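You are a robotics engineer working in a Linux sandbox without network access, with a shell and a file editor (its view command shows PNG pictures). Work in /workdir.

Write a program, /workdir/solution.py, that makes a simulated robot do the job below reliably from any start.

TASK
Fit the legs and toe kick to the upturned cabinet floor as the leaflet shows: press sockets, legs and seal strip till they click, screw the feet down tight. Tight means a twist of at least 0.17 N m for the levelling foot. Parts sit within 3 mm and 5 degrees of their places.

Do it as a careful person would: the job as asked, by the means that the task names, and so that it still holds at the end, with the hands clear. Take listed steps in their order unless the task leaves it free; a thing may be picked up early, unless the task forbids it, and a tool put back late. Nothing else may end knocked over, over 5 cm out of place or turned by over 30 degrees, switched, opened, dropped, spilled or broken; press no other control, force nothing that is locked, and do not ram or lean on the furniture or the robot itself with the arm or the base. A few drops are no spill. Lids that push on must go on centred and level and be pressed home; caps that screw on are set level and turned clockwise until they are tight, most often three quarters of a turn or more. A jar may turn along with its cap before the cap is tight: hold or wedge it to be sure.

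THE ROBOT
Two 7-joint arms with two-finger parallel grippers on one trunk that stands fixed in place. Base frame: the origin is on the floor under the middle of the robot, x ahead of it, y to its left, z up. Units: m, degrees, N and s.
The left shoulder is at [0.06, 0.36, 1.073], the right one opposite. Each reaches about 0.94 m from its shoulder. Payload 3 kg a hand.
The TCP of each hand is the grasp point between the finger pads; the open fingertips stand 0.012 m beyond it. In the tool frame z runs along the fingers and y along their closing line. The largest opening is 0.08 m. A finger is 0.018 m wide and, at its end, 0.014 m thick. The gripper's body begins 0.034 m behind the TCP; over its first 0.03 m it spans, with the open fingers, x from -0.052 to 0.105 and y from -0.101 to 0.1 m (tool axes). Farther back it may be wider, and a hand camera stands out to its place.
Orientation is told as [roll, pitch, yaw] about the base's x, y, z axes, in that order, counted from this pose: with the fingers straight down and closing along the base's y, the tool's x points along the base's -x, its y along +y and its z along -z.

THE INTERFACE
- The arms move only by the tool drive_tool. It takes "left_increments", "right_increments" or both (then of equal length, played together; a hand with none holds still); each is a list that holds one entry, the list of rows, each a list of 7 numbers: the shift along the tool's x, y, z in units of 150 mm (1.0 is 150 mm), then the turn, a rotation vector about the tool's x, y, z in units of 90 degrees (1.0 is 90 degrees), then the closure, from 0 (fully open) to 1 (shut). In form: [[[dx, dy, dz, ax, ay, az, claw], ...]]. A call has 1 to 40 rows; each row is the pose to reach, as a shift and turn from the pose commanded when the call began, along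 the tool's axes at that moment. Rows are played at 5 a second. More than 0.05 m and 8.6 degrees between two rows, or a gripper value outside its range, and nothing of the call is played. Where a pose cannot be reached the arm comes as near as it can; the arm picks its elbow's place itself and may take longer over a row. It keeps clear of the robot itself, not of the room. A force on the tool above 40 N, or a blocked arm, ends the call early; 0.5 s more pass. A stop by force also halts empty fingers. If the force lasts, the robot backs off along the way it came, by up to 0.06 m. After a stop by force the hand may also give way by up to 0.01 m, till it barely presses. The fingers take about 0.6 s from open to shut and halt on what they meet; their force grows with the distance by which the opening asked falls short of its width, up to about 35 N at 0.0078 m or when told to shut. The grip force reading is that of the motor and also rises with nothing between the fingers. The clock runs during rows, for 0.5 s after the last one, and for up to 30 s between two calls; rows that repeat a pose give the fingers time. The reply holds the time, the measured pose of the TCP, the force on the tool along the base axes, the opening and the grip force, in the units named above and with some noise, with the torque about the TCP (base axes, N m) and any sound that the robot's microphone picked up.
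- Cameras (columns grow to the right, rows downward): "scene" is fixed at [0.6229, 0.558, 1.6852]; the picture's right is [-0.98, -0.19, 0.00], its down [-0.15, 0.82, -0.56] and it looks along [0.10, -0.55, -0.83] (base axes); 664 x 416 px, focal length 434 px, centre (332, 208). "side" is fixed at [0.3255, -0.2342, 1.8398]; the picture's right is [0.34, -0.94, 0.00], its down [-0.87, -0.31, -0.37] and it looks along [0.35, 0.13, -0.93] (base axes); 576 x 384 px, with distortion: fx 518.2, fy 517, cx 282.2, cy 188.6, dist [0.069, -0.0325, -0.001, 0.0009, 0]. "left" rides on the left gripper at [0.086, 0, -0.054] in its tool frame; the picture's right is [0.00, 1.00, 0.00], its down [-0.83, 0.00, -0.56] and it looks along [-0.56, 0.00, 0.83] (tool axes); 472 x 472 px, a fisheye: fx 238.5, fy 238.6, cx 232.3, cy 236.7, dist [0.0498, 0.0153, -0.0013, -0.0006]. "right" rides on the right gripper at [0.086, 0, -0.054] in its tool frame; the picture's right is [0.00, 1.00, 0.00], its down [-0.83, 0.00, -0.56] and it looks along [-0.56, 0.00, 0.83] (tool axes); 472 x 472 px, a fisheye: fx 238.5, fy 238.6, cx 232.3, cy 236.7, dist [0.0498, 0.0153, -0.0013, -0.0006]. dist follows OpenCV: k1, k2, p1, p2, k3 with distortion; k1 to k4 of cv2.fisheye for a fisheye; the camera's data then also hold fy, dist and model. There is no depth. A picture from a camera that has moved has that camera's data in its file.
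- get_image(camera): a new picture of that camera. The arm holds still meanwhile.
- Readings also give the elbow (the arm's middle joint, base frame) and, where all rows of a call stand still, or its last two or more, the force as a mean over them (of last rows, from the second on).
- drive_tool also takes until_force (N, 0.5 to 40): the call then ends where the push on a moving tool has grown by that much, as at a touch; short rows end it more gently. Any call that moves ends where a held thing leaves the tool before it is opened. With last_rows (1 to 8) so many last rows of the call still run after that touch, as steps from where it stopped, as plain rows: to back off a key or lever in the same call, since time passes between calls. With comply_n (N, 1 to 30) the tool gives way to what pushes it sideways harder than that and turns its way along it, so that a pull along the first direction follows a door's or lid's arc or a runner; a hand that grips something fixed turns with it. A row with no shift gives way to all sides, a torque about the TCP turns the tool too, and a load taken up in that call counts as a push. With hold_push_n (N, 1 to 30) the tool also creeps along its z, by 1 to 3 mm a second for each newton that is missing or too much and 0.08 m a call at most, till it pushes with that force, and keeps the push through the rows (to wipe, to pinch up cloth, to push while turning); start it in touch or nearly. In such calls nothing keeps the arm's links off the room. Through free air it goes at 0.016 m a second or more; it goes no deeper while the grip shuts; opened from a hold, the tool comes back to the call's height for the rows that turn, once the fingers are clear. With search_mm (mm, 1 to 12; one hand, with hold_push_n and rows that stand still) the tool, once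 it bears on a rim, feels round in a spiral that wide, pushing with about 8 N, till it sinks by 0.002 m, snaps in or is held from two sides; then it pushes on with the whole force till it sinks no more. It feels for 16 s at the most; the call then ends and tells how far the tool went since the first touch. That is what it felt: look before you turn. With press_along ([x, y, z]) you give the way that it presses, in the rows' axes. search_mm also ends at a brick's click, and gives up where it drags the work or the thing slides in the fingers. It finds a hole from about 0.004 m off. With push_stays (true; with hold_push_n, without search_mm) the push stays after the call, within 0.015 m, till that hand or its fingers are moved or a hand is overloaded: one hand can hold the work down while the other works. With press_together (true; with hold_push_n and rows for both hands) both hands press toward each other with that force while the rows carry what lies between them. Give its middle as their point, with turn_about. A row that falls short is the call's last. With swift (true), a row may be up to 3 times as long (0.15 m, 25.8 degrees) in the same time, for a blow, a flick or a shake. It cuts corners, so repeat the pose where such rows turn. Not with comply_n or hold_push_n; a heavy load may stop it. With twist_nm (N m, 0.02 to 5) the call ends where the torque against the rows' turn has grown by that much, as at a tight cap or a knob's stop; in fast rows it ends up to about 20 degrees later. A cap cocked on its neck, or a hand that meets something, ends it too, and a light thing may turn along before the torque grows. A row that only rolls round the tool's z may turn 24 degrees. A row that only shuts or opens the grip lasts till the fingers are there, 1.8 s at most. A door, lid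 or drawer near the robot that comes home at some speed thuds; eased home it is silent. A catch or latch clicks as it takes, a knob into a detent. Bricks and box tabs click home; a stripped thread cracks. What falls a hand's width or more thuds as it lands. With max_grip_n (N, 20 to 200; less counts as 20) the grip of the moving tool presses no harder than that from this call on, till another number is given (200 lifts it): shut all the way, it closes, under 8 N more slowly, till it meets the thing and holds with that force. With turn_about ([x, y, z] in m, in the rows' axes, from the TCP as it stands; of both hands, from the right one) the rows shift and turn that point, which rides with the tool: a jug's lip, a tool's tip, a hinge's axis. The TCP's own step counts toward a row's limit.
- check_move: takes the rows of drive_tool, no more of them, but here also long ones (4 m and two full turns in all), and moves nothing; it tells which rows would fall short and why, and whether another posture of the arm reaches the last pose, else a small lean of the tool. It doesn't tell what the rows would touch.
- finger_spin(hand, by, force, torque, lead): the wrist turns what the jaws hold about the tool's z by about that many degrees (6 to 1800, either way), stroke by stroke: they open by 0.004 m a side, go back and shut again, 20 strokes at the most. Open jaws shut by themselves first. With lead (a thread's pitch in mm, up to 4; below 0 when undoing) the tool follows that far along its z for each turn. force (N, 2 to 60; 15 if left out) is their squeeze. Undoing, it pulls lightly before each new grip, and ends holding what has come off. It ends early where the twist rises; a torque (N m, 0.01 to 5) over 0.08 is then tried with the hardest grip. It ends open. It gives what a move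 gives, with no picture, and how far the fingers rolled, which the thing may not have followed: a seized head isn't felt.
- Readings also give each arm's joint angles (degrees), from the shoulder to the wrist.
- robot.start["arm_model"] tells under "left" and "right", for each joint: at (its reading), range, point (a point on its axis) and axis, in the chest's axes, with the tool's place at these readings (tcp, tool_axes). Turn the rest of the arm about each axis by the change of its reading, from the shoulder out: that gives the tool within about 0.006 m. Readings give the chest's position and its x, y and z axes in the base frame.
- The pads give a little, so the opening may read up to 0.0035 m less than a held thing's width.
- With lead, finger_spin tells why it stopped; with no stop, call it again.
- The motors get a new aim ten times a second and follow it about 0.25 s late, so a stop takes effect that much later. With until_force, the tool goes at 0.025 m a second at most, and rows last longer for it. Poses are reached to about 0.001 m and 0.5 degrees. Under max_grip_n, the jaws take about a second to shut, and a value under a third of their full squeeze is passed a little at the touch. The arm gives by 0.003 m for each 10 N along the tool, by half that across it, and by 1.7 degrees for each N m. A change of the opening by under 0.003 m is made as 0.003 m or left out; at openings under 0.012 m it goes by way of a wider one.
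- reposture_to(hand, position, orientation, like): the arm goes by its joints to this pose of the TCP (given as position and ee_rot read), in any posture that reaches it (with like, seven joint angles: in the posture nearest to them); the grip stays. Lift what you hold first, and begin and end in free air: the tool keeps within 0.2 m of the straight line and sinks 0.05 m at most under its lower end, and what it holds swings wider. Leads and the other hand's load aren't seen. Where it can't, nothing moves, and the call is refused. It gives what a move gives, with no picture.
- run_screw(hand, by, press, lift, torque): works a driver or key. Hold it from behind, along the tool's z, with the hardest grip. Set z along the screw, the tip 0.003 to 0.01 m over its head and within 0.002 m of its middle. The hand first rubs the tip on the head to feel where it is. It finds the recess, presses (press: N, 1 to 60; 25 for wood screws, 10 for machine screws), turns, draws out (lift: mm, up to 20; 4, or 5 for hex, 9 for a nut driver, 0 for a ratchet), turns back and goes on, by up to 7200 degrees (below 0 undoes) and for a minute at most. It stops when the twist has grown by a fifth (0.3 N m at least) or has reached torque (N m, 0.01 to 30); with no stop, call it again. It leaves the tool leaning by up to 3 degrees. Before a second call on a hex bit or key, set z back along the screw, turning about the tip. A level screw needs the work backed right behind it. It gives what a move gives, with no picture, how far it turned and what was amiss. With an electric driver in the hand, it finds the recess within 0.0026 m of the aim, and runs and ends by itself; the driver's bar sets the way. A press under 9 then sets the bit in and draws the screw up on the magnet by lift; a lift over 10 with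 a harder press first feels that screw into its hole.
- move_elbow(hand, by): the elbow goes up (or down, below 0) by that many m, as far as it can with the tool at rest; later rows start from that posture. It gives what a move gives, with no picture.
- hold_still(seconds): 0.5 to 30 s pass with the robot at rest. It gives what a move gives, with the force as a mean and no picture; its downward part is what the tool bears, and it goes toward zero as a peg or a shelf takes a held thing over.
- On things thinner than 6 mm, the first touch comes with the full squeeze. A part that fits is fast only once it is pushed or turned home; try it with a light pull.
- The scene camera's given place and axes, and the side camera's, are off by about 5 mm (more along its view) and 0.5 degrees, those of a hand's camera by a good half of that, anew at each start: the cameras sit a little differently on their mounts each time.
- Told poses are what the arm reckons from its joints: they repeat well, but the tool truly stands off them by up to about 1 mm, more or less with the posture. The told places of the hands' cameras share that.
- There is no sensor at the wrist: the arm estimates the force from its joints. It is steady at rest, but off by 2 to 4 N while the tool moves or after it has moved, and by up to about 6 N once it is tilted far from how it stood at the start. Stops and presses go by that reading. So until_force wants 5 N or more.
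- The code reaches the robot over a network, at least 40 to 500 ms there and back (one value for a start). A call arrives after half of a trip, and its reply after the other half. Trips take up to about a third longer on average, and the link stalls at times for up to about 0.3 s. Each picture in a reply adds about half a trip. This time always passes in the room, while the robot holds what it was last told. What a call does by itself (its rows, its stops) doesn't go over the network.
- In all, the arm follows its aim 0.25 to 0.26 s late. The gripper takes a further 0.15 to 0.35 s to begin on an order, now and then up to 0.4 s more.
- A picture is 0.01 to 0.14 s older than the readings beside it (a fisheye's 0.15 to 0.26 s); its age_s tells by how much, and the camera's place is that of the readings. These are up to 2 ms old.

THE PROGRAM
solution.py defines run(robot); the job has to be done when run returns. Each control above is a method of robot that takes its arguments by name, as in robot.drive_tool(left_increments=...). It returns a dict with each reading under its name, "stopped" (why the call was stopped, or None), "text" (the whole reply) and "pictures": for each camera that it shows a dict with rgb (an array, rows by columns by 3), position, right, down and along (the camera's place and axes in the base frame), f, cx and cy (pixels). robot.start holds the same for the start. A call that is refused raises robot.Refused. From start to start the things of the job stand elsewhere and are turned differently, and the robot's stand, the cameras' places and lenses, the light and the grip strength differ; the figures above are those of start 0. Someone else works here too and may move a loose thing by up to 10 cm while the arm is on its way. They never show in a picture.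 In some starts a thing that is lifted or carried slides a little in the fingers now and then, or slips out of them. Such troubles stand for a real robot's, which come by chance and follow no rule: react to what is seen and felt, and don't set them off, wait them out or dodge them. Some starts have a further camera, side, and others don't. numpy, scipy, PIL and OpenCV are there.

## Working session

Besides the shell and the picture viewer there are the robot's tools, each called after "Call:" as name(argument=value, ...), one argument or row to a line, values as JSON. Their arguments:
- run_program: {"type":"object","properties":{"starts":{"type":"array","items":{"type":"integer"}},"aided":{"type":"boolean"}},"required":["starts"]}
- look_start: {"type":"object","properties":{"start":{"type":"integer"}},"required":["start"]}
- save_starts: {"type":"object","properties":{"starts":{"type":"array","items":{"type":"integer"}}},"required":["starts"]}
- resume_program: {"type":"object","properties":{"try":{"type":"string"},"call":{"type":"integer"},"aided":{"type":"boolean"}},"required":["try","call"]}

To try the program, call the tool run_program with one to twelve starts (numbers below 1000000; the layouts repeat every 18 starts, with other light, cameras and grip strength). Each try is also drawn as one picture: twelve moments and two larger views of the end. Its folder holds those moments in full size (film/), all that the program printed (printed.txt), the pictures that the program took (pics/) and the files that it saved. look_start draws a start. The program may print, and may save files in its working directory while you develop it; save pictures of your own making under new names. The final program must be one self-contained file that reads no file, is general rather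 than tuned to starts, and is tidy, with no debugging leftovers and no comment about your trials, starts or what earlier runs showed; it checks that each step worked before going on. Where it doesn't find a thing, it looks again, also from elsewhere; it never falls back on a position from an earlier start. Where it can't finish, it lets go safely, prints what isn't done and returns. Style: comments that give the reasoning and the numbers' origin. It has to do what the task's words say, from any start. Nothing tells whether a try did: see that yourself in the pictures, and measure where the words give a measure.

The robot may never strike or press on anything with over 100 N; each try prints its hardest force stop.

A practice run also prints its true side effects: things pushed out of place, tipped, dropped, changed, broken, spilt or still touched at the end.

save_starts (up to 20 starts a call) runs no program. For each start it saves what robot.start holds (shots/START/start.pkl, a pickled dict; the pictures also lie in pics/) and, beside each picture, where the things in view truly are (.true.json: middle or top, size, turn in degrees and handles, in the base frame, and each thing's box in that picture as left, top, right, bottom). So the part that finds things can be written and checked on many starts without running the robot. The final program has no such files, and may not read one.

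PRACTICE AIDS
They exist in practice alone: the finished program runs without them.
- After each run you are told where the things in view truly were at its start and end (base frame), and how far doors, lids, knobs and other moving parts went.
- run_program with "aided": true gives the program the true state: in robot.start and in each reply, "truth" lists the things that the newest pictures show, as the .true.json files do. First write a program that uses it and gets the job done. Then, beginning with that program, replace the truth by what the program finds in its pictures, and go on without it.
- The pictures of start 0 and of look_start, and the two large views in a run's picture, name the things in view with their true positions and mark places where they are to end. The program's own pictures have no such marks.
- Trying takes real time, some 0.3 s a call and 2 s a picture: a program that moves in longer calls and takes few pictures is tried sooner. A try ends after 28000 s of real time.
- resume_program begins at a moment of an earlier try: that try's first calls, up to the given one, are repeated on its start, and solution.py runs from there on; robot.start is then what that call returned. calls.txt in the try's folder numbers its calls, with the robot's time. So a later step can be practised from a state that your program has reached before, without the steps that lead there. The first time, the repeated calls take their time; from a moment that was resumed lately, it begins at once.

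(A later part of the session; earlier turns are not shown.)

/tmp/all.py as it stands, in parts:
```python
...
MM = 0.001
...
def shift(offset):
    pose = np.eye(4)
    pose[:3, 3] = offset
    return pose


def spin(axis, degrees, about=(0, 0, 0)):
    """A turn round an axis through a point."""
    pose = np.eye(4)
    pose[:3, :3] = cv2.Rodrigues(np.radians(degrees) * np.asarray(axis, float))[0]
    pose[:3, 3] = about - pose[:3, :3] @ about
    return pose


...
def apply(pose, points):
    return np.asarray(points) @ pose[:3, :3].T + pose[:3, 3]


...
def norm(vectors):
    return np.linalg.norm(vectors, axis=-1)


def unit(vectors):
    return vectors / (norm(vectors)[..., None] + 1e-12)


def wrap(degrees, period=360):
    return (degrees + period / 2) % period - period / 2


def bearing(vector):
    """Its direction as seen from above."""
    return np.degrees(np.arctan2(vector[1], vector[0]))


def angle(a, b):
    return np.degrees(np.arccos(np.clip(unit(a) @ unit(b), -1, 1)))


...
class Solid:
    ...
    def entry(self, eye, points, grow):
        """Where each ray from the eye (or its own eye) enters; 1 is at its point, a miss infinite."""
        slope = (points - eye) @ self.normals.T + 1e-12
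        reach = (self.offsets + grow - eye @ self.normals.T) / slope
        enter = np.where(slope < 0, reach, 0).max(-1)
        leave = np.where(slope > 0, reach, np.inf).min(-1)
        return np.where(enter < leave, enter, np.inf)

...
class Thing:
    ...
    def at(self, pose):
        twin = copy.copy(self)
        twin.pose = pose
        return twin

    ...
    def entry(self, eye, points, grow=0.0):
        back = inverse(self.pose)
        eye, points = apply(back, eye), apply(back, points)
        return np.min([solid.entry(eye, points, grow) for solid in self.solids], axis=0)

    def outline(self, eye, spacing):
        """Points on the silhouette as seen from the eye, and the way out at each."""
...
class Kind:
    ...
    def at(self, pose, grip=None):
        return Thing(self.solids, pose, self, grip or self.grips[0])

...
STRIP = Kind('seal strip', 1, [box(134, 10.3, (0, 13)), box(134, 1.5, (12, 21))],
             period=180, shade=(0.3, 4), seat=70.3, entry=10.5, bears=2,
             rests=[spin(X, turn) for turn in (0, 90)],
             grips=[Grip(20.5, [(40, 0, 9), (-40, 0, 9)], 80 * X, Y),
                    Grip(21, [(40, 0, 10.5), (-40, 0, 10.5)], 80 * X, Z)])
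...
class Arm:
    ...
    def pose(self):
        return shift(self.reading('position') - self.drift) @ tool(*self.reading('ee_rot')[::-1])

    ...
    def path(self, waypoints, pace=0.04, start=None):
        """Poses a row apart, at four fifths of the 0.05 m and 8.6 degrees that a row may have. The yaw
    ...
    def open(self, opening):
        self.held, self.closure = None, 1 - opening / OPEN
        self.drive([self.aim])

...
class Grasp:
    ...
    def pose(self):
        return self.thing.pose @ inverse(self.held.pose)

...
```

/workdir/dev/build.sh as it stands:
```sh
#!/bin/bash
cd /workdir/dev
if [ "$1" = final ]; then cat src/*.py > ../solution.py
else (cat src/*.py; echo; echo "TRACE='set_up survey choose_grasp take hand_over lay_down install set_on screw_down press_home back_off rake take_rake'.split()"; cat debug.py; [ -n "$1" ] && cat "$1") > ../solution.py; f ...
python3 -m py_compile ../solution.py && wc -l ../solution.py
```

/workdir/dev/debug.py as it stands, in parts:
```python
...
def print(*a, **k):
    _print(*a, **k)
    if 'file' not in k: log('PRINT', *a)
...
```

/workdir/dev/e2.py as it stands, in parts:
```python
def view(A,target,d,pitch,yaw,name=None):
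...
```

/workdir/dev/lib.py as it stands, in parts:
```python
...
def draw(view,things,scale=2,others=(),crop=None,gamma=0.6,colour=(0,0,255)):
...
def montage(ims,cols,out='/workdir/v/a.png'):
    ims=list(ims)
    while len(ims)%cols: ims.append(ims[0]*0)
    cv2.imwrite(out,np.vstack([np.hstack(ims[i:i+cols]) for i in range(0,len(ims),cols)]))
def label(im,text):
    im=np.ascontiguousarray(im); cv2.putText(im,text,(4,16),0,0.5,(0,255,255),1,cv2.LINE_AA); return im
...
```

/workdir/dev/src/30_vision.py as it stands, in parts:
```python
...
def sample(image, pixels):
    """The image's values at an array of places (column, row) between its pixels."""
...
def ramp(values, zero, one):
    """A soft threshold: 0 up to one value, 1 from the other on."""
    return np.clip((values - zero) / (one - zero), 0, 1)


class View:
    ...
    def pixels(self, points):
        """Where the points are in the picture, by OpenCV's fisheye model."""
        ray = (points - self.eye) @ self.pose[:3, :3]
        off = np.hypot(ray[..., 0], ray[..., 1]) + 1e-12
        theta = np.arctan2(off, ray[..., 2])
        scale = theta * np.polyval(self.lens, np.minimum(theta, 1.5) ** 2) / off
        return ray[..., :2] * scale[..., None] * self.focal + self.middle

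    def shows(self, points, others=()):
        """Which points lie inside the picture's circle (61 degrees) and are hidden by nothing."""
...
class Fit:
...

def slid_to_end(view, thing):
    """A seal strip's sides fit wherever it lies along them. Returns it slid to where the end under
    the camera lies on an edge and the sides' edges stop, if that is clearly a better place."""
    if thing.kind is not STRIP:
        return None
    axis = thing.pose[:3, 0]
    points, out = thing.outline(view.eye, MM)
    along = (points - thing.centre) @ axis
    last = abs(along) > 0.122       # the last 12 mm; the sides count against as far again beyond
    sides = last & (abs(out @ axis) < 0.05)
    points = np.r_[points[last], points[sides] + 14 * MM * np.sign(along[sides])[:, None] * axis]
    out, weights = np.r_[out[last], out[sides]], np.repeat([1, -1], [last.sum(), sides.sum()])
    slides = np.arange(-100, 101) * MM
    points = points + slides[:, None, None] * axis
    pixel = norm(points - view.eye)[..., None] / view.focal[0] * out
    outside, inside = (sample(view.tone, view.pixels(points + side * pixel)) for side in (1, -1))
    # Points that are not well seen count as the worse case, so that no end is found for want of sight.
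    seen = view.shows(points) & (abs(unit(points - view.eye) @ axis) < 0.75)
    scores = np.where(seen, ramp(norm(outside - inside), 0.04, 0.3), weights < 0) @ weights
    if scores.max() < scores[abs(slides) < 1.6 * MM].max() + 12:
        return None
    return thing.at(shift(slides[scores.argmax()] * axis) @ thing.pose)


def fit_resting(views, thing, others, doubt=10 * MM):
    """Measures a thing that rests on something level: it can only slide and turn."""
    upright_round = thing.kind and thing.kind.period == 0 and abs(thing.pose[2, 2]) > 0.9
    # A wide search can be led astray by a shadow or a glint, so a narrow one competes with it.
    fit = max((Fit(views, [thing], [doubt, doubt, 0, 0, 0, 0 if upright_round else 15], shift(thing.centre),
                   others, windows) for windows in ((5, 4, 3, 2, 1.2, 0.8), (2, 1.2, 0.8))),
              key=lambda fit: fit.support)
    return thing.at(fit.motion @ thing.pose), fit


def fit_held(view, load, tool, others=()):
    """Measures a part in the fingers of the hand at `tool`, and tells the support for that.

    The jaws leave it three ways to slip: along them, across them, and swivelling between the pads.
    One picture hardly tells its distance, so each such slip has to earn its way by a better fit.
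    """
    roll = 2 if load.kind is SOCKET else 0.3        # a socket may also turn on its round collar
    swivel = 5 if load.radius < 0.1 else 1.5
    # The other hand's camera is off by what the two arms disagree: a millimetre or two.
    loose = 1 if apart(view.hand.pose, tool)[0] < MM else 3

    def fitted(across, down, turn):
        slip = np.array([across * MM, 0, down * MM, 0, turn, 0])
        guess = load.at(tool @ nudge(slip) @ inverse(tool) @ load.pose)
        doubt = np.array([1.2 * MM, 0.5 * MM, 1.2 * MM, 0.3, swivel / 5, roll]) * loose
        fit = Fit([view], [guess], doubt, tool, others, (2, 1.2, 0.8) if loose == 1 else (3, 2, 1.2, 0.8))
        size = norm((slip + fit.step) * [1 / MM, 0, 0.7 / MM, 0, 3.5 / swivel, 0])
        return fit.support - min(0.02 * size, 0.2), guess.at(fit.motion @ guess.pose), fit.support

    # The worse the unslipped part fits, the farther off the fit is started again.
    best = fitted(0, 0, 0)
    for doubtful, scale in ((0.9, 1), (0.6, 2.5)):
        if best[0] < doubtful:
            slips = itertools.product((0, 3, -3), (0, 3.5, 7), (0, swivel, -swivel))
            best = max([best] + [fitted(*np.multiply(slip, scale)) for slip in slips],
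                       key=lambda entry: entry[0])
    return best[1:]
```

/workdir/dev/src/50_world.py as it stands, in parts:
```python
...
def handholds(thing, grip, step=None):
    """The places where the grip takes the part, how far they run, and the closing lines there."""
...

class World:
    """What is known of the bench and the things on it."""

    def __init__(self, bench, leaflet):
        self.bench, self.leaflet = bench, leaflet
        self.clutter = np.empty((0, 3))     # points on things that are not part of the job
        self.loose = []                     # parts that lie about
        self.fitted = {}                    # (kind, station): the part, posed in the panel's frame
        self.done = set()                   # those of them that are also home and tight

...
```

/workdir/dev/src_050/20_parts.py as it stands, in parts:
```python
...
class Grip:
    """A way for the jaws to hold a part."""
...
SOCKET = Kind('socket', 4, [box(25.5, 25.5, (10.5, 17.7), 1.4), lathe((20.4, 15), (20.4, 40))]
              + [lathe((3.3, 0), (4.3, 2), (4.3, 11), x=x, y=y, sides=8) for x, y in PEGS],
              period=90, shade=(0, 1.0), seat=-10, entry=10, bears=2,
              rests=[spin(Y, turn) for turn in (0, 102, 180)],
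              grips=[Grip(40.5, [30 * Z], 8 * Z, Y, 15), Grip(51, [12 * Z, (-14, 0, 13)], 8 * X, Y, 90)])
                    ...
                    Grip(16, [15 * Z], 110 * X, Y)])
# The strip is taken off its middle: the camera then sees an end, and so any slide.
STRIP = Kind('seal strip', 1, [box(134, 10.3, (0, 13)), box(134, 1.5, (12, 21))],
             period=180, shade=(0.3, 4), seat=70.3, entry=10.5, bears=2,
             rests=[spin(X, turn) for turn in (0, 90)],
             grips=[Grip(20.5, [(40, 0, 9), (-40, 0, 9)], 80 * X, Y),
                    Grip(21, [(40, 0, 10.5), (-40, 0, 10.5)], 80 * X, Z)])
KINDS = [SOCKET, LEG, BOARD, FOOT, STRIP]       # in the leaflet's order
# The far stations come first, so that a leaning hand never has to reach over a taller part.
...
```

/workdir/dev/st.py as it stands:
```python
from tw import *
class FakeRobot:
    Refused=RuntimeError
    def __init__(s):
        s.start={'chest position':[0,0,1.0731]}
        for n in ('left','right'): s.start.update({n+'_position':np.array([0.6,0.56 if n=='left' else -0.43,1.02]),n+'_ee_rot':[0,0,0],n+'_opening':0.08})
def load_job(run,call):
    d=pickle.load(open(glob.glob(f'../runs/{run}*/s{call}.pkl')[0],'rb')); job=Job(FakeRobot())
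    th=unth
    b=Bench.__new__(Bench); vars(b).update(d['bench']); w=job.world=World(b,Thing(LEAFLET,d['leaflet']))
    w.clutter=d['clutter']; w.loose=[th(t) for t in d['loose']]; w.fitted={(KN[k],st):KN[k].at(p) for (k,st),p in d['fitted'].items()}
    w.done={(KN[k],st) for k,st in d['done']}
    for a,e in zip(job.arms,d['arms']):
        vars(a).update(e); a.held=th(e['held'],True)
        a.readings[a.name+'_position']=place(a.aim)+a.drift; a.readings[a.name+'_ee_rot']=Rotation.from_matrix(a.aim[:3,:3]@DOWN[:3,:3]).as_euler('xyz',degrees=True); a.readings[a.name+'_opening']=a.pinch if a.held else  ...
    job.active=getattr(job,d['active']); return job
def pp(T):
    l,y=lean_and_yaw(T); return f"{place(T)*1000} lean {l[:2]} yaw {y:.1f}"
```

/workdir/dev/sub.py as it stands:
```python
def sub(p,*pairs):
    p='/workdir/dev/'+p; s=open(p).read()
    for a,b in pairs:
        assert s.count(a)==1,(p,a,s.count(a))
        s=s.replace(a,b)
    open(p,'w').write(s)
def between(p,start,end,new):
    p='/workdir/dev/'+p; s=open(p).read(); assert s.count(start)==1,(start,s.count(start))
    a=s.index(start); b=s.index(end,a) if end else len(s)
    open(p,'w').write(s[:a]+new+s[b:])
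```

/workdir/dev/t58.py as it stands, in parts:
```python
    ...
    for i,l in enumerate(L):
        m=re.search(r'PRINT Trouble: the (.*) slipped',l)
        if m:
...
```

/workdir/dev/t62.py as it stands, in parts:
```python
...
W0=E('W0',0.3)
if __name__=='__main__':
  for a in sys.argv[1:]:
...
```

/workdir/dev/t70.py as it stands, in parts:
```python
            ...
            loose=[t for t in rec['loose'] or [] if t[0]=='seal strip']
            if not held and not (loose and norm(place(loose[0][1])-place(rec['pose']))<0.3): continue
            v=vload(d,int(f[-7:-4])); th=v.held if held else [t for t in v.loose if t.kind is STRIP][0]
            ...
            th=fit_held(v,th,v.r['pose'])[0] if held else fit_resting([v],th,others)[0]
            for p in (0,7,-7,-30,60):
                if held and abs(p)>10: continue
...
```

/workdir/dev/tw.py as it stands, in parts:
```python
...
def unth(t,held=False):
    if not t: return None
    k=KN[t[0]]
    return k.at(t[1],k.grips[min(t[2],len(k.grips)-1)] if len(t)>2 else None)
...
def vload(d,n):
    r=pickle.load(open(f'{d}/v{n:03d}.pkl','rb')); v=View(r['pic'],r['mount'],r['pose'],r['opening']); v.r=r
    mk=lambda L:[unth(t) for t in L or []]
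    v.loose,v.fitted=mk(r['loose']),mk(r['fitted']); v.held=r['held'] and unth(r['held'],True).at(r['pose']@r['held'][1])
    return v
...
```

```bash
cd /workdir/dev; cat > /tmp/e3.py <<'EOF'
import sys; sys.path.insert(0,'/workdir/dev')
from sub import *
between('src/30_vision.py',"def slid_to_end(","def fit_resting(",'''def slid_to_end(view, thing):
    """A seal strip's sides fit wherever it lies along them. Returns it slid, by up to 25 mm, to where
    the end under the camera lies on an edge and the sides' edges stop, if that is clearly better."""
    if thing.kind is not STRIP:
        return None
    axis = thing.pose[:3, 0]
    points, out = thing.outline(view.eye, MM)
    along = (points - thing.centre) @ axis
    last = (abs(along) > 0.122) & (abs(unit(points - view.eye) @ axis) < 0.7) & view.shows(points)
    sides = last & (abs(out @ axis) < 0.05)     # the last 12 mm; as far again beyond, they count against
    points = np.r_[points[last], points[sides] + 14 * MM * np.sign(along[sides])[:, None] * axis]
    out, weights = np.r_[out[last], out[sides]], np.repeat([1, -1], [last.sum(), sides.sum()])
    slides = np.arange(-25, 25.1, 0.5) * MM
    points = points + slides[:, None, None] * axis
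    pixel = norm(points - view.eye)[..., None] / view.focal[0] * out
    outside, inside = (sample(view.tone, view.pixels(points + side * pixel)) for side in (1, -1))
    scores = (ramp(norm(outside - inside), 0.04, 0.3) * view.shows(points)) @ weights
    if scores.max() < max(scores[abs(slides) < 1.6 * MM].max() + 12, 25):
        return None
    return thing.at(shift(slides[scores.argmax()] * axis) @ thing.pose)


''')
EOF
python3 /tmp/e3.py; sed -i 's/for p in (0,7,-7,-30,60)/for p in (0,7,-7,-15,15)/; s/<0.3): continue/<0.17): continue/' t70.py; (timeout 500 python3 t70.py 045_start6 050_start65 050_start66 > /tmp/o1 2>&1 &  timeout 500 python3 t70.py 050_start69 050_start7 > /tmp/o2 2>&1; wait); cut -c1-200 /tmp/o1 /tmp/o2
```

```text
045_start60 0 
045_start61 16 . . . . . . .
045_start62 16 . . . . . . . . . .
045_start63 16 . . . . . . . . . .
045_start64 11 . . . . . .
045_start67 16 . . . . . . . . . .
045_start68 0 
050_start65 29 . . . . . .
050_start66 46 . . 058L 15>5 . . . . . . . 081L -5>5 086H 8>-1 087H 8>-1 088H 8>-1 089L 6>-0 . . . . . . . . . .
050_start69 34 . . . . . . . . . . . . . . . .
050_start70 26 . . . . . . . . . . . . .
050_start71 35 . . . . . . . . . . . . .
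050_start72 34 . . . . . . . . . . . . .
050_start73 34 . . . . . . . . . . . . .
050_start74 29 . . . . . . . . . .
050_start75 13 . . . . . . . .
050_start76 5 . .
050_start77 34 . . . 051L -15>6 . . . . . . . . . . . . . . . . . . .
050_start78 13 . . . . . . . .
```

```bash
cd /workdir/dev; cat > /tmp/e4.py <<'EOF'
import sys; sys.path.insert(0,'/workdir/dev')
from sub import *
sub('src/30_vision.py',
("""                       key=lambda entry: entry[0])
    return best[1:]""","""                       key=lambda entry: entry[0])
    load = not others and slid_to_end(view, best[1])
    return (fitted(0, 0, 0) if load else best)[1:]"""))
sub('src/20_parts.py',
("Grip(20.5, [(40, 0, 9), (-40, 0, 9)], 80 * X, Y)","Grip(20.5, [(46, 0, 9), (-46, 0, 9)], 75 * X, Y)"),
("Grip(21, [(40, 0, 10.5), (-40, 0, 10.5)], 80 * X, Z)","Grip(21, [(46, 0, 10.5), (-46, 0, 10.5)], 75 * X, Z)"),
("# The strip is taken off its middle: the camera then sees an end, and so any slide.","# The strip is taken off its middle: the camera is then right over an end, and sees any slide."))
EOF
python3 /tmp/e4.py; for r in 65 69 70 71 72 73 74 75 77 78; do echo "== $r"; ./B 050_start$r | awk '/Grasp\(.*strip/ && !s {s=1} s' | grep -v "hold \|found $\|stroke\|foot@\|< set_on\|END\|leg" | sed 's/< choose_grasp Grasp//; s/seal strip//g; s/PRINT Trouble//; s/^\[ *\([0-9]*\) [0-9.]*\]/\1/; s/\] \[[^]]*\] lean/] lean/; s/ cost.*//; s/look [0-9]* [a-z]* //' | cut -c1-80 | tail -22 | tr '\n' ';' | cut -c1-1300; echo; done
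```

```text
== 65
822 (right @[ 745.2 -462.3 730.6] g0 [ 784.57 -455.28 734.1 ] lean [0. 0.] yaw 1;829 DROP  [ 744. -463. 737.] tilt 0;832 : the right arm did not get there (out of reach).;834 DROP  [ 704. -373. 786.] tilt 0;837 : the  slipped out of the right hand.;847 found @[ 704.2 -372.8 730.6] 0.88;847 (right @[ 704.2 -372.8 730.6] g0 [ 738.88 -352.8 734.1 ] lean [0. 0.] yaw 29;855 HELD r  err(tool) [ 0.3 -0.3 0.6] tilt 0 vs 0 yaw 0;856 DROP  [ 700. -363. 812.] tilt 0;859 : the  slipped out of the right hand.;870 found @[ 700.1 -363.2 730.6] 0.87;870 (right @[ 700.1 -363.2 730.6] g0 [ 666. -384.23 734.1 ] lean [0. 0.] yaw 31.;878 HELD r  err(tool) [-0.2 0.4 -0.6] tilt 0 vs 0 yaw 0;883 HELD r  err(tool) [ 0.1 -0. 5.2] tilt 5 vs 0 yaw 0;894 PRINT All parts are fitted.;

== 69
874 (right @[ 738.9 -484.6 730.4] g0 [ 778.9 -484.55 733.9 ] lean [0. 0.] yaw 0.;883 DROP  [ 738. -465. 752.] tilt 0;886 : the  slipped out of the right hand.;897 found @[ 738.8 -464.5 730.4] 0.98;897 (right @[ 738.8 -464.5 730.4] g0 [ 778.76 -464.55 733.9 ] lean [0. 0.] yaw -;906 HELD r  err(tool) [-0.2 0.4 -0.4] tilt 0 vs 0 yaw 0;907 DROP  [ 725. -418. 783.] tilt 0;910 : the  slipped out of the right hand.;920 found @[ 724.2 -420.8 730.4] 0.82;920 (right @[ 724.2 -420.8 730.4] g0 [ 763.51 -413.69 733.9 ] lean [0. 0.] yaw 1;927 DROP  [ 724. -421. 767.] tilt 0;930 : the  slipped out of the right hand.;941 found @[ 724. -421. 730.4] 0.84 | 93@[ 723.4 -418.8 745.1] 0.60;941 (right @[ 724. -421. 730.4] g0 [ 763.37 -413.99 733.9 ] lean [0. 0.] yaw 10.;949 HELD r  err(tool) [-1. -0.6 -0.5] tilt 0 vs 0 yaw -0;955 HELD r  err(tool) [-0.3 -1.1 0.6] tilt 0 vs 0 yaw 0;966 PRINT All parts are fitted.;

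== 70
782 DROP  [ 637. -286. 872.] tilt 0;785 : the  slipped out of the right hand.;798 found 20@[ 637.6 -274.1 735.5] 0.77;798 (left 20@[ 637.6 -274.1 735.5] g0 AWKWARD [ 527.91 -300.53 745.04] lean [-18;832 found 90@[ 634. -292. 730.9] 0.77;832 (right 90@[ 634. -292. 730.9] g1 [ 595.99 -306.39 735.98] lean [ 3.53 -9.35];842 HELD r  err(tool) [-0.5 3.1 1.8] tilt 138 vs 90 yaw 0;842 > hand_over right [ 646.09 -150.27 899.27] lean [44.86 -0. ] yaw 179.6 Grasp;851 HELD r  err(tool) [-2.4 3.5 5.6] tilt 172 vs 45 yaw 0;858 > hand_over right [ 650. -155.89 952.68] lean [44.69 0. ] yaw 178.3 Grasp(le;868 HELD r  err(tool) [2.3 9.6 0.9] tilt 174 vs 45 yaw -4;874 > lay_down right None;874 (left 90@[651.7 164.8 730.9] g1 [690.34 154.45 734.65] lean [0. 0.] yaw -15.;879 DROP  [ 689. -144. 968.] tilt 45;882 : the  slipped out of the right hand.;960 > rake list;960 : no part of the next kind is in sight and in reach.;1031 > rake list;1031 : no part of the next kind is in sight and in reach.;1103 > rake list;1103 : no part of the next kind is in sight and in reach.;1108 PRINT Not done: .;

== 71
741 DROP  [ 660. -182. 872.] tilt 0;744 : the  slipped out of the right hand.;758 found 90@[ 681.5 -173.8 748.5] 0.78;758 (right 90@[ 681.5 -173.8 748.5] g1 AWKWARD [ 675.9 -261.33 752.71] lean [-0.;766 DROP  [ 683. -174. 764.] tilt 90;771 HELD r  err(tool) [ 0.3 -3.4 15.5] tilt 90 vs 90 yaw 0;771 > lay_down right None;771 (right 90@[651.5 164.5 730.5] g1 [611.52 164.55 734.25] lean [0. 0.] yaw -18;771 < choose_grasp None 5.6s ;781 < lay_down None 11.9s ;781 (right 90@[651.5 164.5 730.5] g1 [611.52 164.55 734.25] lean [0. 0.] yaw -18;788 : the  is not where it was.;808 found 90@[651.3 160.7 730.5] 0.73;808 (left 90@[651.3 160.7 730.5] g1 [691.25 161.05 734.25] lean [0. 0.] yaw 0.5;816 DROP  [652.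 160. 746.] tilt 90;821 HELD l  err(tool) [ 0.4 0.7 -0.1] tilt 94 vs 90 yaw -0;821 > hand_over left [726.05 -22.78 896.98] lean [-45.01 -0. ] yaw -0.2 Grasp(ri;828 HELD l  err(tool) [-0. -0.4 -0.5] tilt 49 vs 45 yaw 0;833 : the left arm did not get there (stopped in row 4 (right hand): the force o;845 HELD r  err(tool) [-3. 0. 2.2] tilt 3 vs 0 yaw -1;847 HELD r  err(tool) [ 0.8 -0.5 0.3] tilt 3 vs 0 yaw -0;858 PRINT All parts are fitted.;

== 72
776 found @[ 668. -355.5 731.4] 0.84;776 (right @[ 668. -355.5 731.4] g0 [ 706.23 -343.88 734.9 ] lean [0. 0.] yaw 16;784 HELD r  err(tool) [ 1. -0.3 0.9] tilt 0 vs 0 yaw 0;785 DROP  [ 651. -301. 873.] tilt 0;788 : the  slipped out of the right hand.;799 found @[ 654.2 -310.3 731.4] 0.86;799 (right @[ 654.2 -310.3 731.4] g0 [ 616.12 -324.52 736.28] lean [ 3.49 -9.37];807 DROP  [ 655. -311. 767.] tilt 0;810 : the  slipped out of the right hand.;820 found 90@[ 655. -310.3 731.2] 0.87;820 (right 90@[ 655. -310.3 731.2] g1 [ 616.1 -324.89 737.58] lean [ 8.76 -23.42;830 HELD r  err(tool) [-0.3 0.8 1.2] tilt 0 vs 90 yaw -0;830 > hand_over right [ 651.04 -165.55 888.5 ] lean [45.07 -0. ] yaw -179.8 Gras;833 DROP  [ 679. -188. 921.] tilt 55;836 : the  slipped out of the right hand.;915 > rake list;915 : no part of the next kind is in sight and in reach.;986 > rake list;986 : no part of the next kind is in sight and in reach.;1059 > rake list;1059 : no part of the next kind is in sight and in reach.;1064 PRINT Not done: .;

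== 73
1058 (right @[ 679.8 -501.8 730.7] g0 [ 719.81 -501.56 734.2 ] lean [0. 0.] yaw ;1067 DROP  [ 680. -450. 767.] tilt 0;1070 : the  slipped out of the right hand.;1080 found @[ 680.4 -450.7 730.7] 0.93;1080 (right @[ 680.4 -450.7 730.7] g0 [ 720.45 -450.3 734.2 ] lean [0. 0.] yaw 0;1089 HELD r  err(tool) [-0.2 -0.1 -0.3] tilt 0 vs 0 yaw 1;1090 DROP  [ 675. -435. 783.] tilt 0;1093 : the  slipped out of the right hand.;1103 found @[ 675.3 -431.1 730.7] 0.84;1103 (right @[ 675.3 -431.1 730.7] g0 [ 715.33 -431.67 734.2 ] lean [0. 0.] yaw ;1112 HELD r  err(tool) [-0.6 0.2 0.6] tilt 0 vs 0 yaw -1;1117 HELD r  err(tool) [-1. -0.6 0.4] tilt 0 vs 0 yaw 0;1128 PRINT All parts are fitted.;

== 74
858 (right @[ 714.3 -488.5 731.2] g0 [ 754.23 -486.42 734.7 ] lean [0. 0.] yaw 3;871 HELD r  err(tool) [-0.6 -1. 1.5] tilt 0 vs 0 yaw 1;872 DROP  [ 691. -389. 783.] tilt 0;875 : the  slipped out of the right hand.;885 found @[ 692.2 -389.1 731.2] 0.83;885 (right @[ 692.2 -389.1 731.2] g0 [ 730.34 -376.91 734.7 ] lean [0. 0.] yaw 1;893 HELD r  err(tool) [ 0.5 -0.4 0.1] tilt 0 vs 0 yaw 0;898 HELD r  err(tool) [ 0.6 -0.5 1.9] tilt 0 vs 0 yaw 0;909 PRINT All parts are fitted.;

== 75
1254 (right @[ 761.7 -483.5 730.8] g0 [ 801.6 -486.05 734.3 ] lean [0. 0.] yaw -;1267 HELD r  err(tool) [ 0.6 -0. 0.6] tilt 0 vs 0 yaw -0;1271 DROP  [ 635. -176. 872.] tilt 0;1274 : the  slipped out of the right hand.;1354 > rake list;1354 : no part of the next kind is in sight and in reach.;1425 > rake list;1425 : no part of the next kind is in sight and in reach.;1497 > rake list;1497 : no part of the next kind is in sight and in reach.;1502 PRINT Not done: .;

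== 77
829 (right @[ 746.4 -547.2 730.6] g0 [ 786.43 -547.79 734.1 ] lean [0. 0.] yaw -;839 HELD r  err(tool) [-0.3 0.5 -0.2] tilt 0 vs 0 yaw -1;840 DROP  [ 730. -451. 783.] tilt 0;843 : the  slipped out of the right hand.;853 found 90@[ 730.5 -451.1 730.4] 0.83;853 (right 90@[ 730.5 -451.1 730.4] g1 [ 770.28 -446.45 734.15] lean [0. 0.] yaw;862 HELD r  err(tool) [ 0.4 -0.5 -0.6] tilt 0 vs 90 yaw 0;862 > hand_over right [ 776.15 -199.89 872.06] lean [45.03 0. ] yaw -0.1 Grasp(l;870 HELD r  err(tool) [ 1.1 -1. -2.6] tilt 45 vs 45 yaw 0;879 HELD l  err(tool) [-1.2 4. 7.8] tilt 86 vs 45 yaw 1;883 DROP  [ 653. -137. 852.] tilt 1;886 : the  slipped out of the left hand.;969 > rake list;969 : no part of the next kind is in sight and in reach.;1041 > rake list;1041 : no part of the next kind is in sight and in reach.;1114 > rake list;1114 : no part of the next kind is in sight and in reach.;1119 PRINT Not done: .;

== 78
722 (right @[ 664.7 -471.2 731.1] g0 [ 704.73 -471.8 734.6 ] lean [0. 0.] yaw -0;731 HELD r  err(tool) [ 0. -0.3 0.6] tilt 0 vs 0 yaw -0;735 DROP  [ 612. -165. 871.] tilt 0;738 : the  slipped out of the right hand.;817 > rake list;817 : no part of the next kind is in sight and in reach.;888 > rake list;888 : no part of the next kind is in sight and in reach.;962 > rake list;962 : no part of the next kind is in sight and in reach.;967 PRINT Not done: .;
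```

```bash
cd /workdir/dev; cat > /tmp/e5.py <<'EOF'
import sys; sys.path.insert(0,'/workdir/dev')
from sub import *
sub('src/20_parts.py',
("rests=[spin(X, turn) for turn in (0, 90)],\n             grips=[Grip(20.5","rests=[spin(X, turn) for turn in (0, 90, 138)],\n             grips=[Grip(20.5"),
("""(-46, 0, 10.5)], 75 * X, Z)])""","""(-46, 0, 10.5)], 75 * X, Z),
                    Grip(23.5, [(46, 0, 6.5)], 75 * X, spin(X, 48)[:3, 1], 180),
                    ])"""))
sub('src/20_parts.py',("Grip(23.5, [(46, 0, 6.5)], 75 * X, spin(X, 48)[:3, 1], 180),\n                    ])","Grip(23.5, [(46, 0, 6.5), (-46, 0, 6.5)], 75 * X, spin(X, 48)[:3, 1], 180)])"))
sub('src/50_world.py',
("""class World:
""",'''def rolled(held, opening):
    """The held part and, for the seal strip, all ways in which it may have rolled between jaws so far
    apart: from afar it looks much the same on any side, and the jaws can turn it as they shut."""
    yield held
    for grip in STRIP.grips if held.kind is STRIP else ():
        for line in np.unique(handholds(STRIP.at(np.eye(4)), grip)[2].round(3), axis=0):
            turn = bearing(held.pose[1, 1:3]) - bearing(line[1:])
            if abs(wrap(turn)) > 20 and -2.5 < opening / MM - grip.width < 1:
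                pose = held.pose @ spin(X, turn)
                old, new = apply(held.pose, held.corners), apply(pose, held.corners)
                yield STRIP.at(shift(np.median([old.max(0) - new.max(0), old.min(0) - new.min(0)], 0)) @ pose, grip)


class World:
'''))
EOF
python3 /tmp/e5.py; cat > t71.py <<'EOF'
from st import *
import time
for r in sys.argv[1:]:
    for d in sorted(glob.glob('../runs/'+r+'*')):
        for f in sorted(glob.glob(d+'/v*.pkl'))[45:]:
            rec=pickle.load(open(f,'rb'))
            if not rec['truth'] or not (rec['held'] and rec['held'][0]=='seal strip'): continue
            tr=[t for t in rec['truth'] if 'strip' in t['name']]
            if not tr: continue
            v=vload(d,int(f[-7:-4])); T=v.r['pose']; held=unth(rec['held']); t=time.time(); out=[]
            for h in rolled(held,rec['opening']):
                l,s=fit_held(v,h.at(T@h.pose),T)
                out.append(f"{angle(l.pose[:3,2],Z):.0f}:{s:.2f}")
            print(d[-6:],f[-7:-4],f"o {rec['opening']*1000:.1f} true {tr[0]['tilt']}",' '.join(out),f'{time.time()-t:.1f}s',flush=True)
EOF
(timeout 500 python3 t71.py 045_start6 050_start6 > /tmp/o1 2>&1 &  timeout 500 python3 t71.py  050_start7 > /tmp/o2 2>&1; wait); cut -c1-200 /tmp/o1 /tmp/o2
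```

```text
tart61 068 o 20.0 true 0 0:1.00 180:1.00 90:1.00 90:1.00 0.0s
tart61 069 o 20.0 true 0 0:0.95 180:0.97 90:0.97 90:0.96 0.3s
tart62 079 o 20.1 true 0 0:1.00 180:1.00 90:1.00 90:1.00 0.2s
tart62 080 o 20.1 true 0 0:0.99 180:0.99 90:0.98 90:0.99 0.2s
tart63 073 o 19.9 true 0 0:0.99 180:0.98 90:0.98 90:0.93 0.5s
tart63 074 o 19.9 true 0 0:0.97 180:0.97 90:0.94 90:0.93 0.5s
tart64 070 o 20.0 true 0 0:0.98 180:1.00 90:0.92 90:0.92 0.5s
tart64 071 o 20.0 true 0 1:0.85 180:0.79 90:0.80 90:0.78 0.7s
tart67 068 o 20.2 true 0 0:1.00 180:1.00 90:1.00 90:0.99 0.2s
tart67 069 o 20.2 true 0 0:0.92 179:0.94 90:0.94 90:0.92 0.5s
tart65 098 o 20.0 true 0 0:0.99 180:0.99 90:0.97 90:0.99 0.3s
tart65 103 o 20.0 true 0 0:0.95 180:0.99 90:0.93 90:0.95 0.5s
tart65 104 o 20.0 true 5 0:0.63 176:0.82 90:0.64 90:0.81 0.9s
tart66 086 o 20.2 true 33 33:0.90 148:0.92 92:0.89 88:0.83 0.7s
tart66 087 o 20.2 true 3 0:0.76 180:0.86 90:0.91 90:0.84 0.7s
tart66 088 o 20.2 true 3 1:0.89 180:0.82 90:0.82 90:0.82 0.6s
tart66 090 o 19.9 true 0 0:0.94 180:0.96 90:0.91 90:0.94 0.7s
tart66 091 o 19.9 true 0 1:0.93 179:0.92 90:0.87 90:0.92 0.6s
tart66 092 o 20.2 true 5 2:0.78 176:0.85 90:0.74 90:0.79 0.7s
tart66 093 o 20.2 true 3 0:0.81 180:0.81 90:0.76 90:0.79 0.6s
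tart69 102 o 20.0 true 0 0:0.97 180:0.96 90:0.97 90:0.96 0.2s
tart69 111 o 20.0 true 0 0:0.97 180:0.97 90:0.96 90:0.95 0.3s
tart69 112 o 20.0 true 0 0:0.96 180:0.97 90:0.95 90:0.95 0.3s
tart70 088 o 19.9 true 0 0:0.99 180:0.98 90:1.00 90:0.99 0.3s
tart70 097 o 22.7 true 138 90:0.93 132:0.94 132:0.97 48:0.94 48:0.96 0.7s
tart71 081 o 19.8 true 0 0:0.99 180:0.99 90:1.00 90:0.98 0.2s
tart71 086 o 11.8 true 90 90:0.46 0.3s
tart71 092 o 17.6 true 94 90:0.97 0.0s
tart71 094 o 20.2 true 3 0:0.86 178:0.88 90:0.85 90:0.84 0.7s
tart71 095 o 20.2 true 3 0:0.88 180:0.83 90:0.84 90:0.87 0.7s
tart72 082 o 20.0 true 0 0:1.00 180:1.00 90:0.99 90:1.00 0.0s
tart72 087 o 20.0 true 0 0:1.00 179:1.00 90:0.99 90:0.99 0.0s
tart72 096 o 20.0 true 0 90:0.97 180:0.98 0:0.99 90:0.97 0.3s
tart73 139 o 20.1 true 0 0:1.00 180:0.99 90:0.95 90:0.98 0.2s
tart73 144 o 20.1 true 0 0:1.00 180:1.00 90:1.00 90:0.99 0.0s
tart73 145 o 20.1 true 0 0:0.87 179:0.88 90:0.91 90:0.92 0.6s
tart74 102 o 20.2 true 0 0:0.96 180:0.98 90:0.96 90:0.95 0.3s
tart74 107 o 20.2 true 0 0:1.00 180:1.00 90:0.99 90:0.99 0.2s
tart74 108 o 20.2 true 0 0:0.96 180:0.96 90:0.95 90:0.96 0.3s
tart75 179 o 20.1 true 0 0:0.95 179:0.98 90:0.95 90:0.95 0.3s
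tart77 085 o 20.0 true 0 0:0.99 180:0.99 90:0.99 90:0.98 0.2s
tart77 090 o 20.0 true 0 90:0.98 0:0.96 179:0.99 90:0.95 0.2s
tart77 092 o 8.9 true 86 45:0.47 0.3s
tart78 079 o 20.1 true 0 0:1.00 180:1.00 90:1.00 90:1.00 0.5s
```

```bash
cd /workdir/dev; cat > t72.py <<'EOF'
from st import *
ims=[]
for a in sys.argv[2:]:
    r,ns=a.split(':'); d=glob.glob('../runs/'+r+'*')[0]
    for n in map(int,ns.split(',')):
        v=vload(d,n); im=draw(v,[],1.5,gamma=0.7)[110:,230:480]; ims.append(label(im,r[-2:]+':'+str(n)))
montage(ims,int(sys.argv[1]))
EOF
python3 t72.py 6 050_start72:96 050_start77:90 050_start71:92 050_start70:97 050_start65:103 045_start64:70
```

```text
(no output)
```

View /workdir/v/a.png

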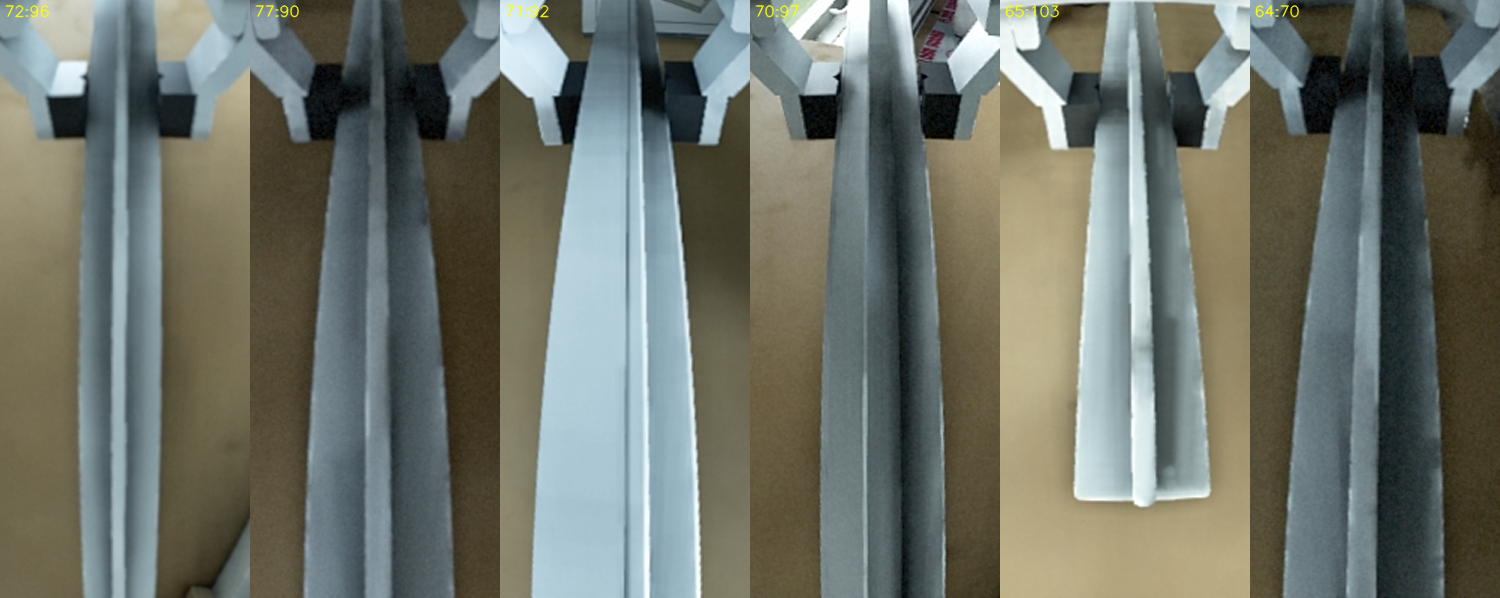

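```bash
cd /workdir/dev; cat > /tmp/e6.py <<'EOF'
import sys; sys.path.insert(0,'/workdir/dev')
from sub import *
sub('src/20_parts.py',
("KINDS = [SOCKET","""# Lines along it: the edges of its lip, its shoulders and its rims, and a seam on each side.
CREASES = np.array([(0, side * y, z) for side in (1, -1)
                    for y, z in ((1.5, 21), (10.3, 13), (10.3, 10.5), (10.3, 0), (8.3, 0))]) * MM
KINDS = [SOCKET"""))
sub('src/30_vision.py',
("def fit_resting(",'''def creases_seen(view, thing):
    """From 0 to 1: how well a seal strip's lines show from close by. Its outline alone fits any roll."""
    if thing.kind is not STRIP:
        return 0
    lines = apply(thing.pose, CREASES[:, None] + np.arange(-130, 131, 3)[:, None] * MM * X)
    across = unit(np.cross(lines - view.eye, thing.pose[:3, 0]))
    seen = view.shows(lines) & (norm(lines - view.eye) < 1.5 * norm(lines - view.eye).min())
    seen &= thing.entry(view.eye, lines, -0.2 * MM) > 1
    for side in (1, -1):        # only those inside the outline
        seen &= thing.entry(view.eye, lines + side * MM * across) < np.inf
    offsets = np.arange(-0.8, 0.81, 0.2)[:, None, None, None] * MM
    profiles = (sample(view.tone[..., 1], view.pixels(lines + offsets * across)) * seen).sum(2)
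    steps = abs(profiles[3:] - profiles[:-3]).max(0) / np.maximum(seen.sum(1), 1)
    if DBG: print(steps[seen.sum(1) > 10], end='')
    return ramp(steps, 0.02, 0.12)[seen.sum(1) > 10].sum() / max((seen.sum(1) > 10).sum(), 1)


def fit_resting('''))
EOF
python3 /tmp/e6.py; sed -i 's/out.append(f"{angle(l.pose\[:3,2\],Z):.0f}:{s:.2f}")/out.append(f"{angle(l.pose[:3,2],Z):.0f}:{creases_seen(v,l):.2f}")/; s/^import time/import time; creases_seen.__globals__["DBG"]=int(os.environ.get("DBG",0))/' t71.py; (timeout 500 python3 t71.py 045_start6 050_start6 > /tmp/o1 2>&1 &  timeout 500 python3 t71.py  050_start7 > /tmp/o2 2>&1; wait); cut -c5-200 /tmp/o1 /tmp/o2 | sed 's/ [0-9.]*s$//' | paste - - 
```

```text
61 068 o 20.0 true 0 0:1.00 180:0.24 90:0.59 90:0.70	61 069 o 20.0 true 0 0:1.00 180:0.18 90:0.71 90:0.60
62 079 o 20.1 true 0 0:1.00 180:0.24 90:0.61 90:0.74	62 080 o 20.1 true 0 0:1.00 180:0.15 90:0.83 90:0.61
63 073 o 19.9 true 0 0:1.00 180:0.57 90:0.75 90:0.60	63 074 o 19.9 true 0 0:1.00 180:0.15 90:0.71 90:0.60
64 070 o 20.0 true 0 0:1.00 180:0.60 90:0.65 90:0.48	64 071 o 20.0 true 0 1:1.00 180:0.50 90:1.00 90:0.62
67 068 o 20.2 true 0 0:1.00 180:0.43 90:0.74 90:0.62	67 069 o 20.2 true 0 0:1.00 179:0.15 90:0.84 90:0.57
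65 098 o 20.0 true 0 0:1.00 180:0.26 90:0.73 90:0.36	65 103 o 20.0 true 0 0:1.00 180:0.21 90:0.83 90:0.73
65 104 o 20.0 true 5 0:1.00 176:0.15 90:0.71 90:0.34	66 086 o 20.2 true 33 33:1.00 148:0.66 92:0.63 88:0.71
66 087 o 20.2 true 3 0:1.00 180:0.19 90:1.00 90:0.92	66 088 o 20.2 true 3 1:1.00 180:0.19 90:0.76 90:0.62
66 090 o 19.9 true 0 0:1.00 180:0.05 90:0.60 90:0.74	66 091 o 19.9 true 0 1:1.00 179:0.09 90:0.64 90:0.76
66 092 o 20.2 true 5 2:1.00 176:0.08 90:0.59 90:0.63	66 093 o 20.2 true 3 0:1.00 180:0.08 90:0.59 90:0.60
69 102 o 20.0 true 0 0:1.00 180:0.44 90:0.81 90:0.66	69 111 o 20.0 true 0 0:1.00 180:0.44 90:1.00 90:0.68
69 112 o 20.0 true 0 0:1.00 180:0.24 90:0.68 90:0.63	70 088 o 19.9 true 0 0:1.00 180:0.31 90:0.56 90:0.75
70 097 o 22.7 true 138 90:1.00 132:0.62 132:0.67 48:0.65 48:0.81	71 081 o 19.8 true 0 0:1.00 180:0.48 90:0.81 90:0.79
71 086 o 11.8 true 90 90:0.14	71 092 o 17.6 true 94 90:1.00
71 094 o 20.2 true 3 0:1.00 178:0.13 90:1.00 90:0.54	71 095 o 20.2 true 3 0:1.00 180:0.18 90:1.00 90:0.72
72 082 o 20.0 true 0 0:1.00 180:0.20 90:0.71 90:0.78	72 087 o 20.0 true 0 0:1.00 179:0.13 90:0.63 90:0.81
72 096 o 20.0 true 0 90:0.75 180:0.11 0:1.00 90:0.89	73 139 o 20.1 true 0 0:1.00 180:0.47 90:0.70 90:0.39
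73 144 o 20.1 true 0 0:1.00 180:0.41 90:0.73 90:0.69	73 145 o 20.1 true 0 0:1.00 179:0.23 90:0.68 90:0.50
74 102 o 20.2 true 0 0:1.00 180:0.36 90:0.72 90:0.39	74 107 o 20.2 true 0 0:1.00 180:0.30 90:0.86 90:0.37
74 108 o 20.2 true 0 0:1.00 180:0.14 90:0.84 90:0.58	75 179 o 20.1 true 0 0:1.00 179:0.63 90:0.65 90:0.27
77 085 o 20.0 true 0 0:1.00 180:0.66 90:0.67 90:0.67	77 090 o 20.0 true 0 90:0.38 0:1.00 179:0.24 90:0.83
77 092 o 8.9 true 86 45:0.17	78 079 o 20.1 true 0 0:1.00 180:0.52 90:0.62 90:0.77
```

```bash
cd /workdir/dev; cat > /tmp/q.py <<'EOF'
import pickle
for f in ('050_start70/v097','050_start71/v092','050_start72/v096'):
    r=pickle.load(open('/workdir/runs/'+f+'.pkl','rb')); print([t for t in r['truth'] if 'strip' in t['name']])
EOF
python3 /tmp/q.py; cat resume.sh; cat clip2.py | head -40; for r in 045_start61 045_start62 045_start63 045_start64 045_start67 044_start5; do for d in ../runs/$r*; do echo $d $(grep "ADVANCE seal" $d/log.txt | head -1); done; done; grep TRACE build.sh
```

```text
[{'name': 'floor seal strip', 'centre': [0.635, -0.297, 0.765], 'size': [0.268, 0.021, 0.021], 'yaw': 21.0, 'tilt': 138, 'foot_top_z': [0.75, 0.78]}]
[{'name': 'floor seal strip', 'centre': [0.651, 0.161, 0.767], 'size': [0.268, 0.021, 0.021], 'yaw': 0.0, 'tilt': 94, 'foot_top_z': [0.756, 0.778]}]
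[{'name': 'floor seal strip', 'centre': [0.655, -0.311, 0.766], 'size': [0.268, 0.021, 0.021], 'yaw': -160.0, 'tilt': 0, 'foot_top_z': [0.755, 0.777]}]
#!/bin/bash
# resume.sh 025_start4 CALL [extra.py] : builds a solution that restores the job's state at that call
cd /workdir/dev
python3 - "$1" "$2" > /tmp/resume_extra.py <<'PY'
import sys,glob,base64,zlib
d=open(glob.glob(f'/workdir/runs/{sys.argv[1]}*/s{sys.argv[2]}.pkl')[0],'rb').read()
print("import base64,zlib\nJob.set_up=lambda job:_restore(job,pickle.loads(zlib.decompress(base64.b64decode(%r))))"%base64.b64encode(zlib.compress(d)).decode())
PY
[ -n "$3" ] && cat "$3" >> /tmp/resume_extra.py
./build.sh /tmp/resume_extra.py


def _work(job):
    job.set_up(); w = job.world; arm = job.right
    job.search(BOARD, None)
    b = [t for t in w.loose if t.kind is BOARD][0]
    T = lambda: [(t['centre'], t['tilt'], t['yaw']) for t in _S['truth'] if 'kick' in t['name']]
    def clip_at(): return min((apply(b.pose, np.array([x, 38, 50]) * MM) for x in (95, -95)), key=lambda p: p[0])
    for depth, across in ((0, 0), (3, 0), (-3, 0), (0, 90), (-8, 90)):
      try:
        arm.closure = 1 - 0.056 / OPEN
        def target(): return shift(clip_at() - depth * MM * Z + PAD * Z) @ tool(wrap(bearing(b.pose[:3, 0]), 180) - 90 + across)
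        job.travel(arm, backed(target(), 0.07)); v = arm.look()
        b.pose = judge([v], b, [])[0].pose
        pose = target()
        arm.move(backed(pose, 0.04)); log('short', arm.feel(pose, pace=0.005, force=7))
        arm.closure = 1; arm.drive([arm.aim] * 2, max_grip_n=200); arm.drive([arm.aim] * 2)
        arm.look(); log('DEPTH', depth, across, 'opening', arm.opening, 'clip', clip_at() * 1000, T())
        for h in (0.005, 0.012, 0.025, 0.05):
            if arm.opening > 0.005:
                arm.drive(arm.path([raised(pose, h)], 0.005)); arm.drive([arm.aim] * 8); arm.look(); log('LIFTED', h, 'opening', arm.opening, T())
        arm.feel(pose, force=5)
        arm.open(0.056); arm.move(backed(arm.aim, 0.06))
      except Trouble as e: log('T', e)
Job.work = _work
../runs/045_start61 [ 661 1184.7] ADVANCE seal strip None
../runs/045_start62 [ 736 1543.2] ADVANCE seal strip None
../runs/045_start63 [ 670 1241.8] ADVANCE seal strip None
../runs/045_start64 [ 716 1631.0] ADVANCE seal strip None
../runs/045_start67 [ 676 1307.5] ADVANCE seal strip None
../runs/044_start50 [ 694 1451.1] ADVANCE seal strip None
../runs/044_start51 [ 680 1275.5] ADVANCE seal strip None
../runs/044_start52 [ 640 1170.5] ADVANCE seal strip None
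../runs/044_start53 [ 675 1301.8] ADVANCE seal strip None
../runs/044_start58 [ 694 1395.7] ADVANCE seal strip None
else (cat src/*.py; echo; echo "TRACE='set_up survey choose_grasp take hand_over lay_down install set_on screw_down press_home back_off rake take_rake'.split()"; cat debug.py; [ -n "$1" ] && cat "$1") > ../solution.py; fi
```

```bash
cd /workdir/dev; cat > t73.py <<'EOF'
from st import *
import matplotlib; matplotlib.use('Agg')
EOF
python3 t73.py 2>&1 | tail -1; cat > t73.py <<'EOF'
from st import *
def profile(v,th):
    axis=th.pose[:3,0]; line=apply(th.pose, np.arange(-125,126,2)[:,None]*MM*X+10.5*MM*Z)
    across=unit(np.cross(line-v.eye,axis)); offs=np.arange(-16,16.01,0.2)*MM
    pts=line+offs[:,None,None]*across
    ok=v.shows(pts).all(0)&(norm(line-v.eye)<1.5*norm(line-v.eye).min())
    P=sample(v.tone[...,1],v.pixels(pts[:,ok])).mean(1)
    mid=line[ok][0]; ac=across[ok][0]; dn=np.cross(axis,ac); dn*=np.sign(dn@(mid-v.eye))
    L=apply(th.pose,CREASES); L=L+((mid-L)@axis)[:,None]*axis
    vis=th.entry(v.eye,L,-0.2*MM)>1
    u=((L-v.eye)@ac)/((L-v.eye)@dn)*((mid-v.eye)@dn)
    return offs,P,u[vis]
if __name__=='__main__':
  rows=[]
  for a in sys.argv[1:]:
    r,ns=a.split(':'); d=glob.glob('../runs/'+r+'*')[0]
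    for n in map(int,ns.split(',')):
        v=vload(d,n); T=v.r['pose']; held=unth(v.r['held']); row=[]
        for h in list(rolled(held,float(os.environ.get('O',v.r['opening']))))[-4:]:
            l,s=fit_held(v,h.at(T@h.pose),T); o,P,u=profile(v,l)
            im=np.full((130,340,3),255,np.uint8)
            for x in u: cv2.line(im,(int(170+x*1e4),0),(int(170+x*1e4),130),(0,0,255))
            cv2.polylines(im,[np.c_[170+o*1e4,65-(P-P.mean())*70].astype(np.int32)],False,(0,0,0)); cv2.rectangle(im,(0,0),(339,129),(128,128,128))
            cv2.putText(im,f"{r[-2:]}:{n} roll {np.degrees(np.arctan2(-h.pose[1,2],-h.pose[2,2])):.0f}",(4,12),0,0.4,(255,0,0)); row.append(im)
        rows+=row+[row[0]*0]*(4-len(row))
  montage(rows,4)
EOF
python3 t73.py 050_start70:97 050_start72:96 045_start64:71;  cp ../v/a.png /tmp/a1.png; O=0.02 python3 t73.py 050_start71:92; python3 -c "
import cv2,numpy as np
cv2.imwrite('/workdir/v/a.png',np.vstack([cv2.imread('/tmp/a1.png'),cv2.imread('/workdir/v/a.png')]))"
```

```text
ModuleNotFoundError: No module named 'matplotlib'
```

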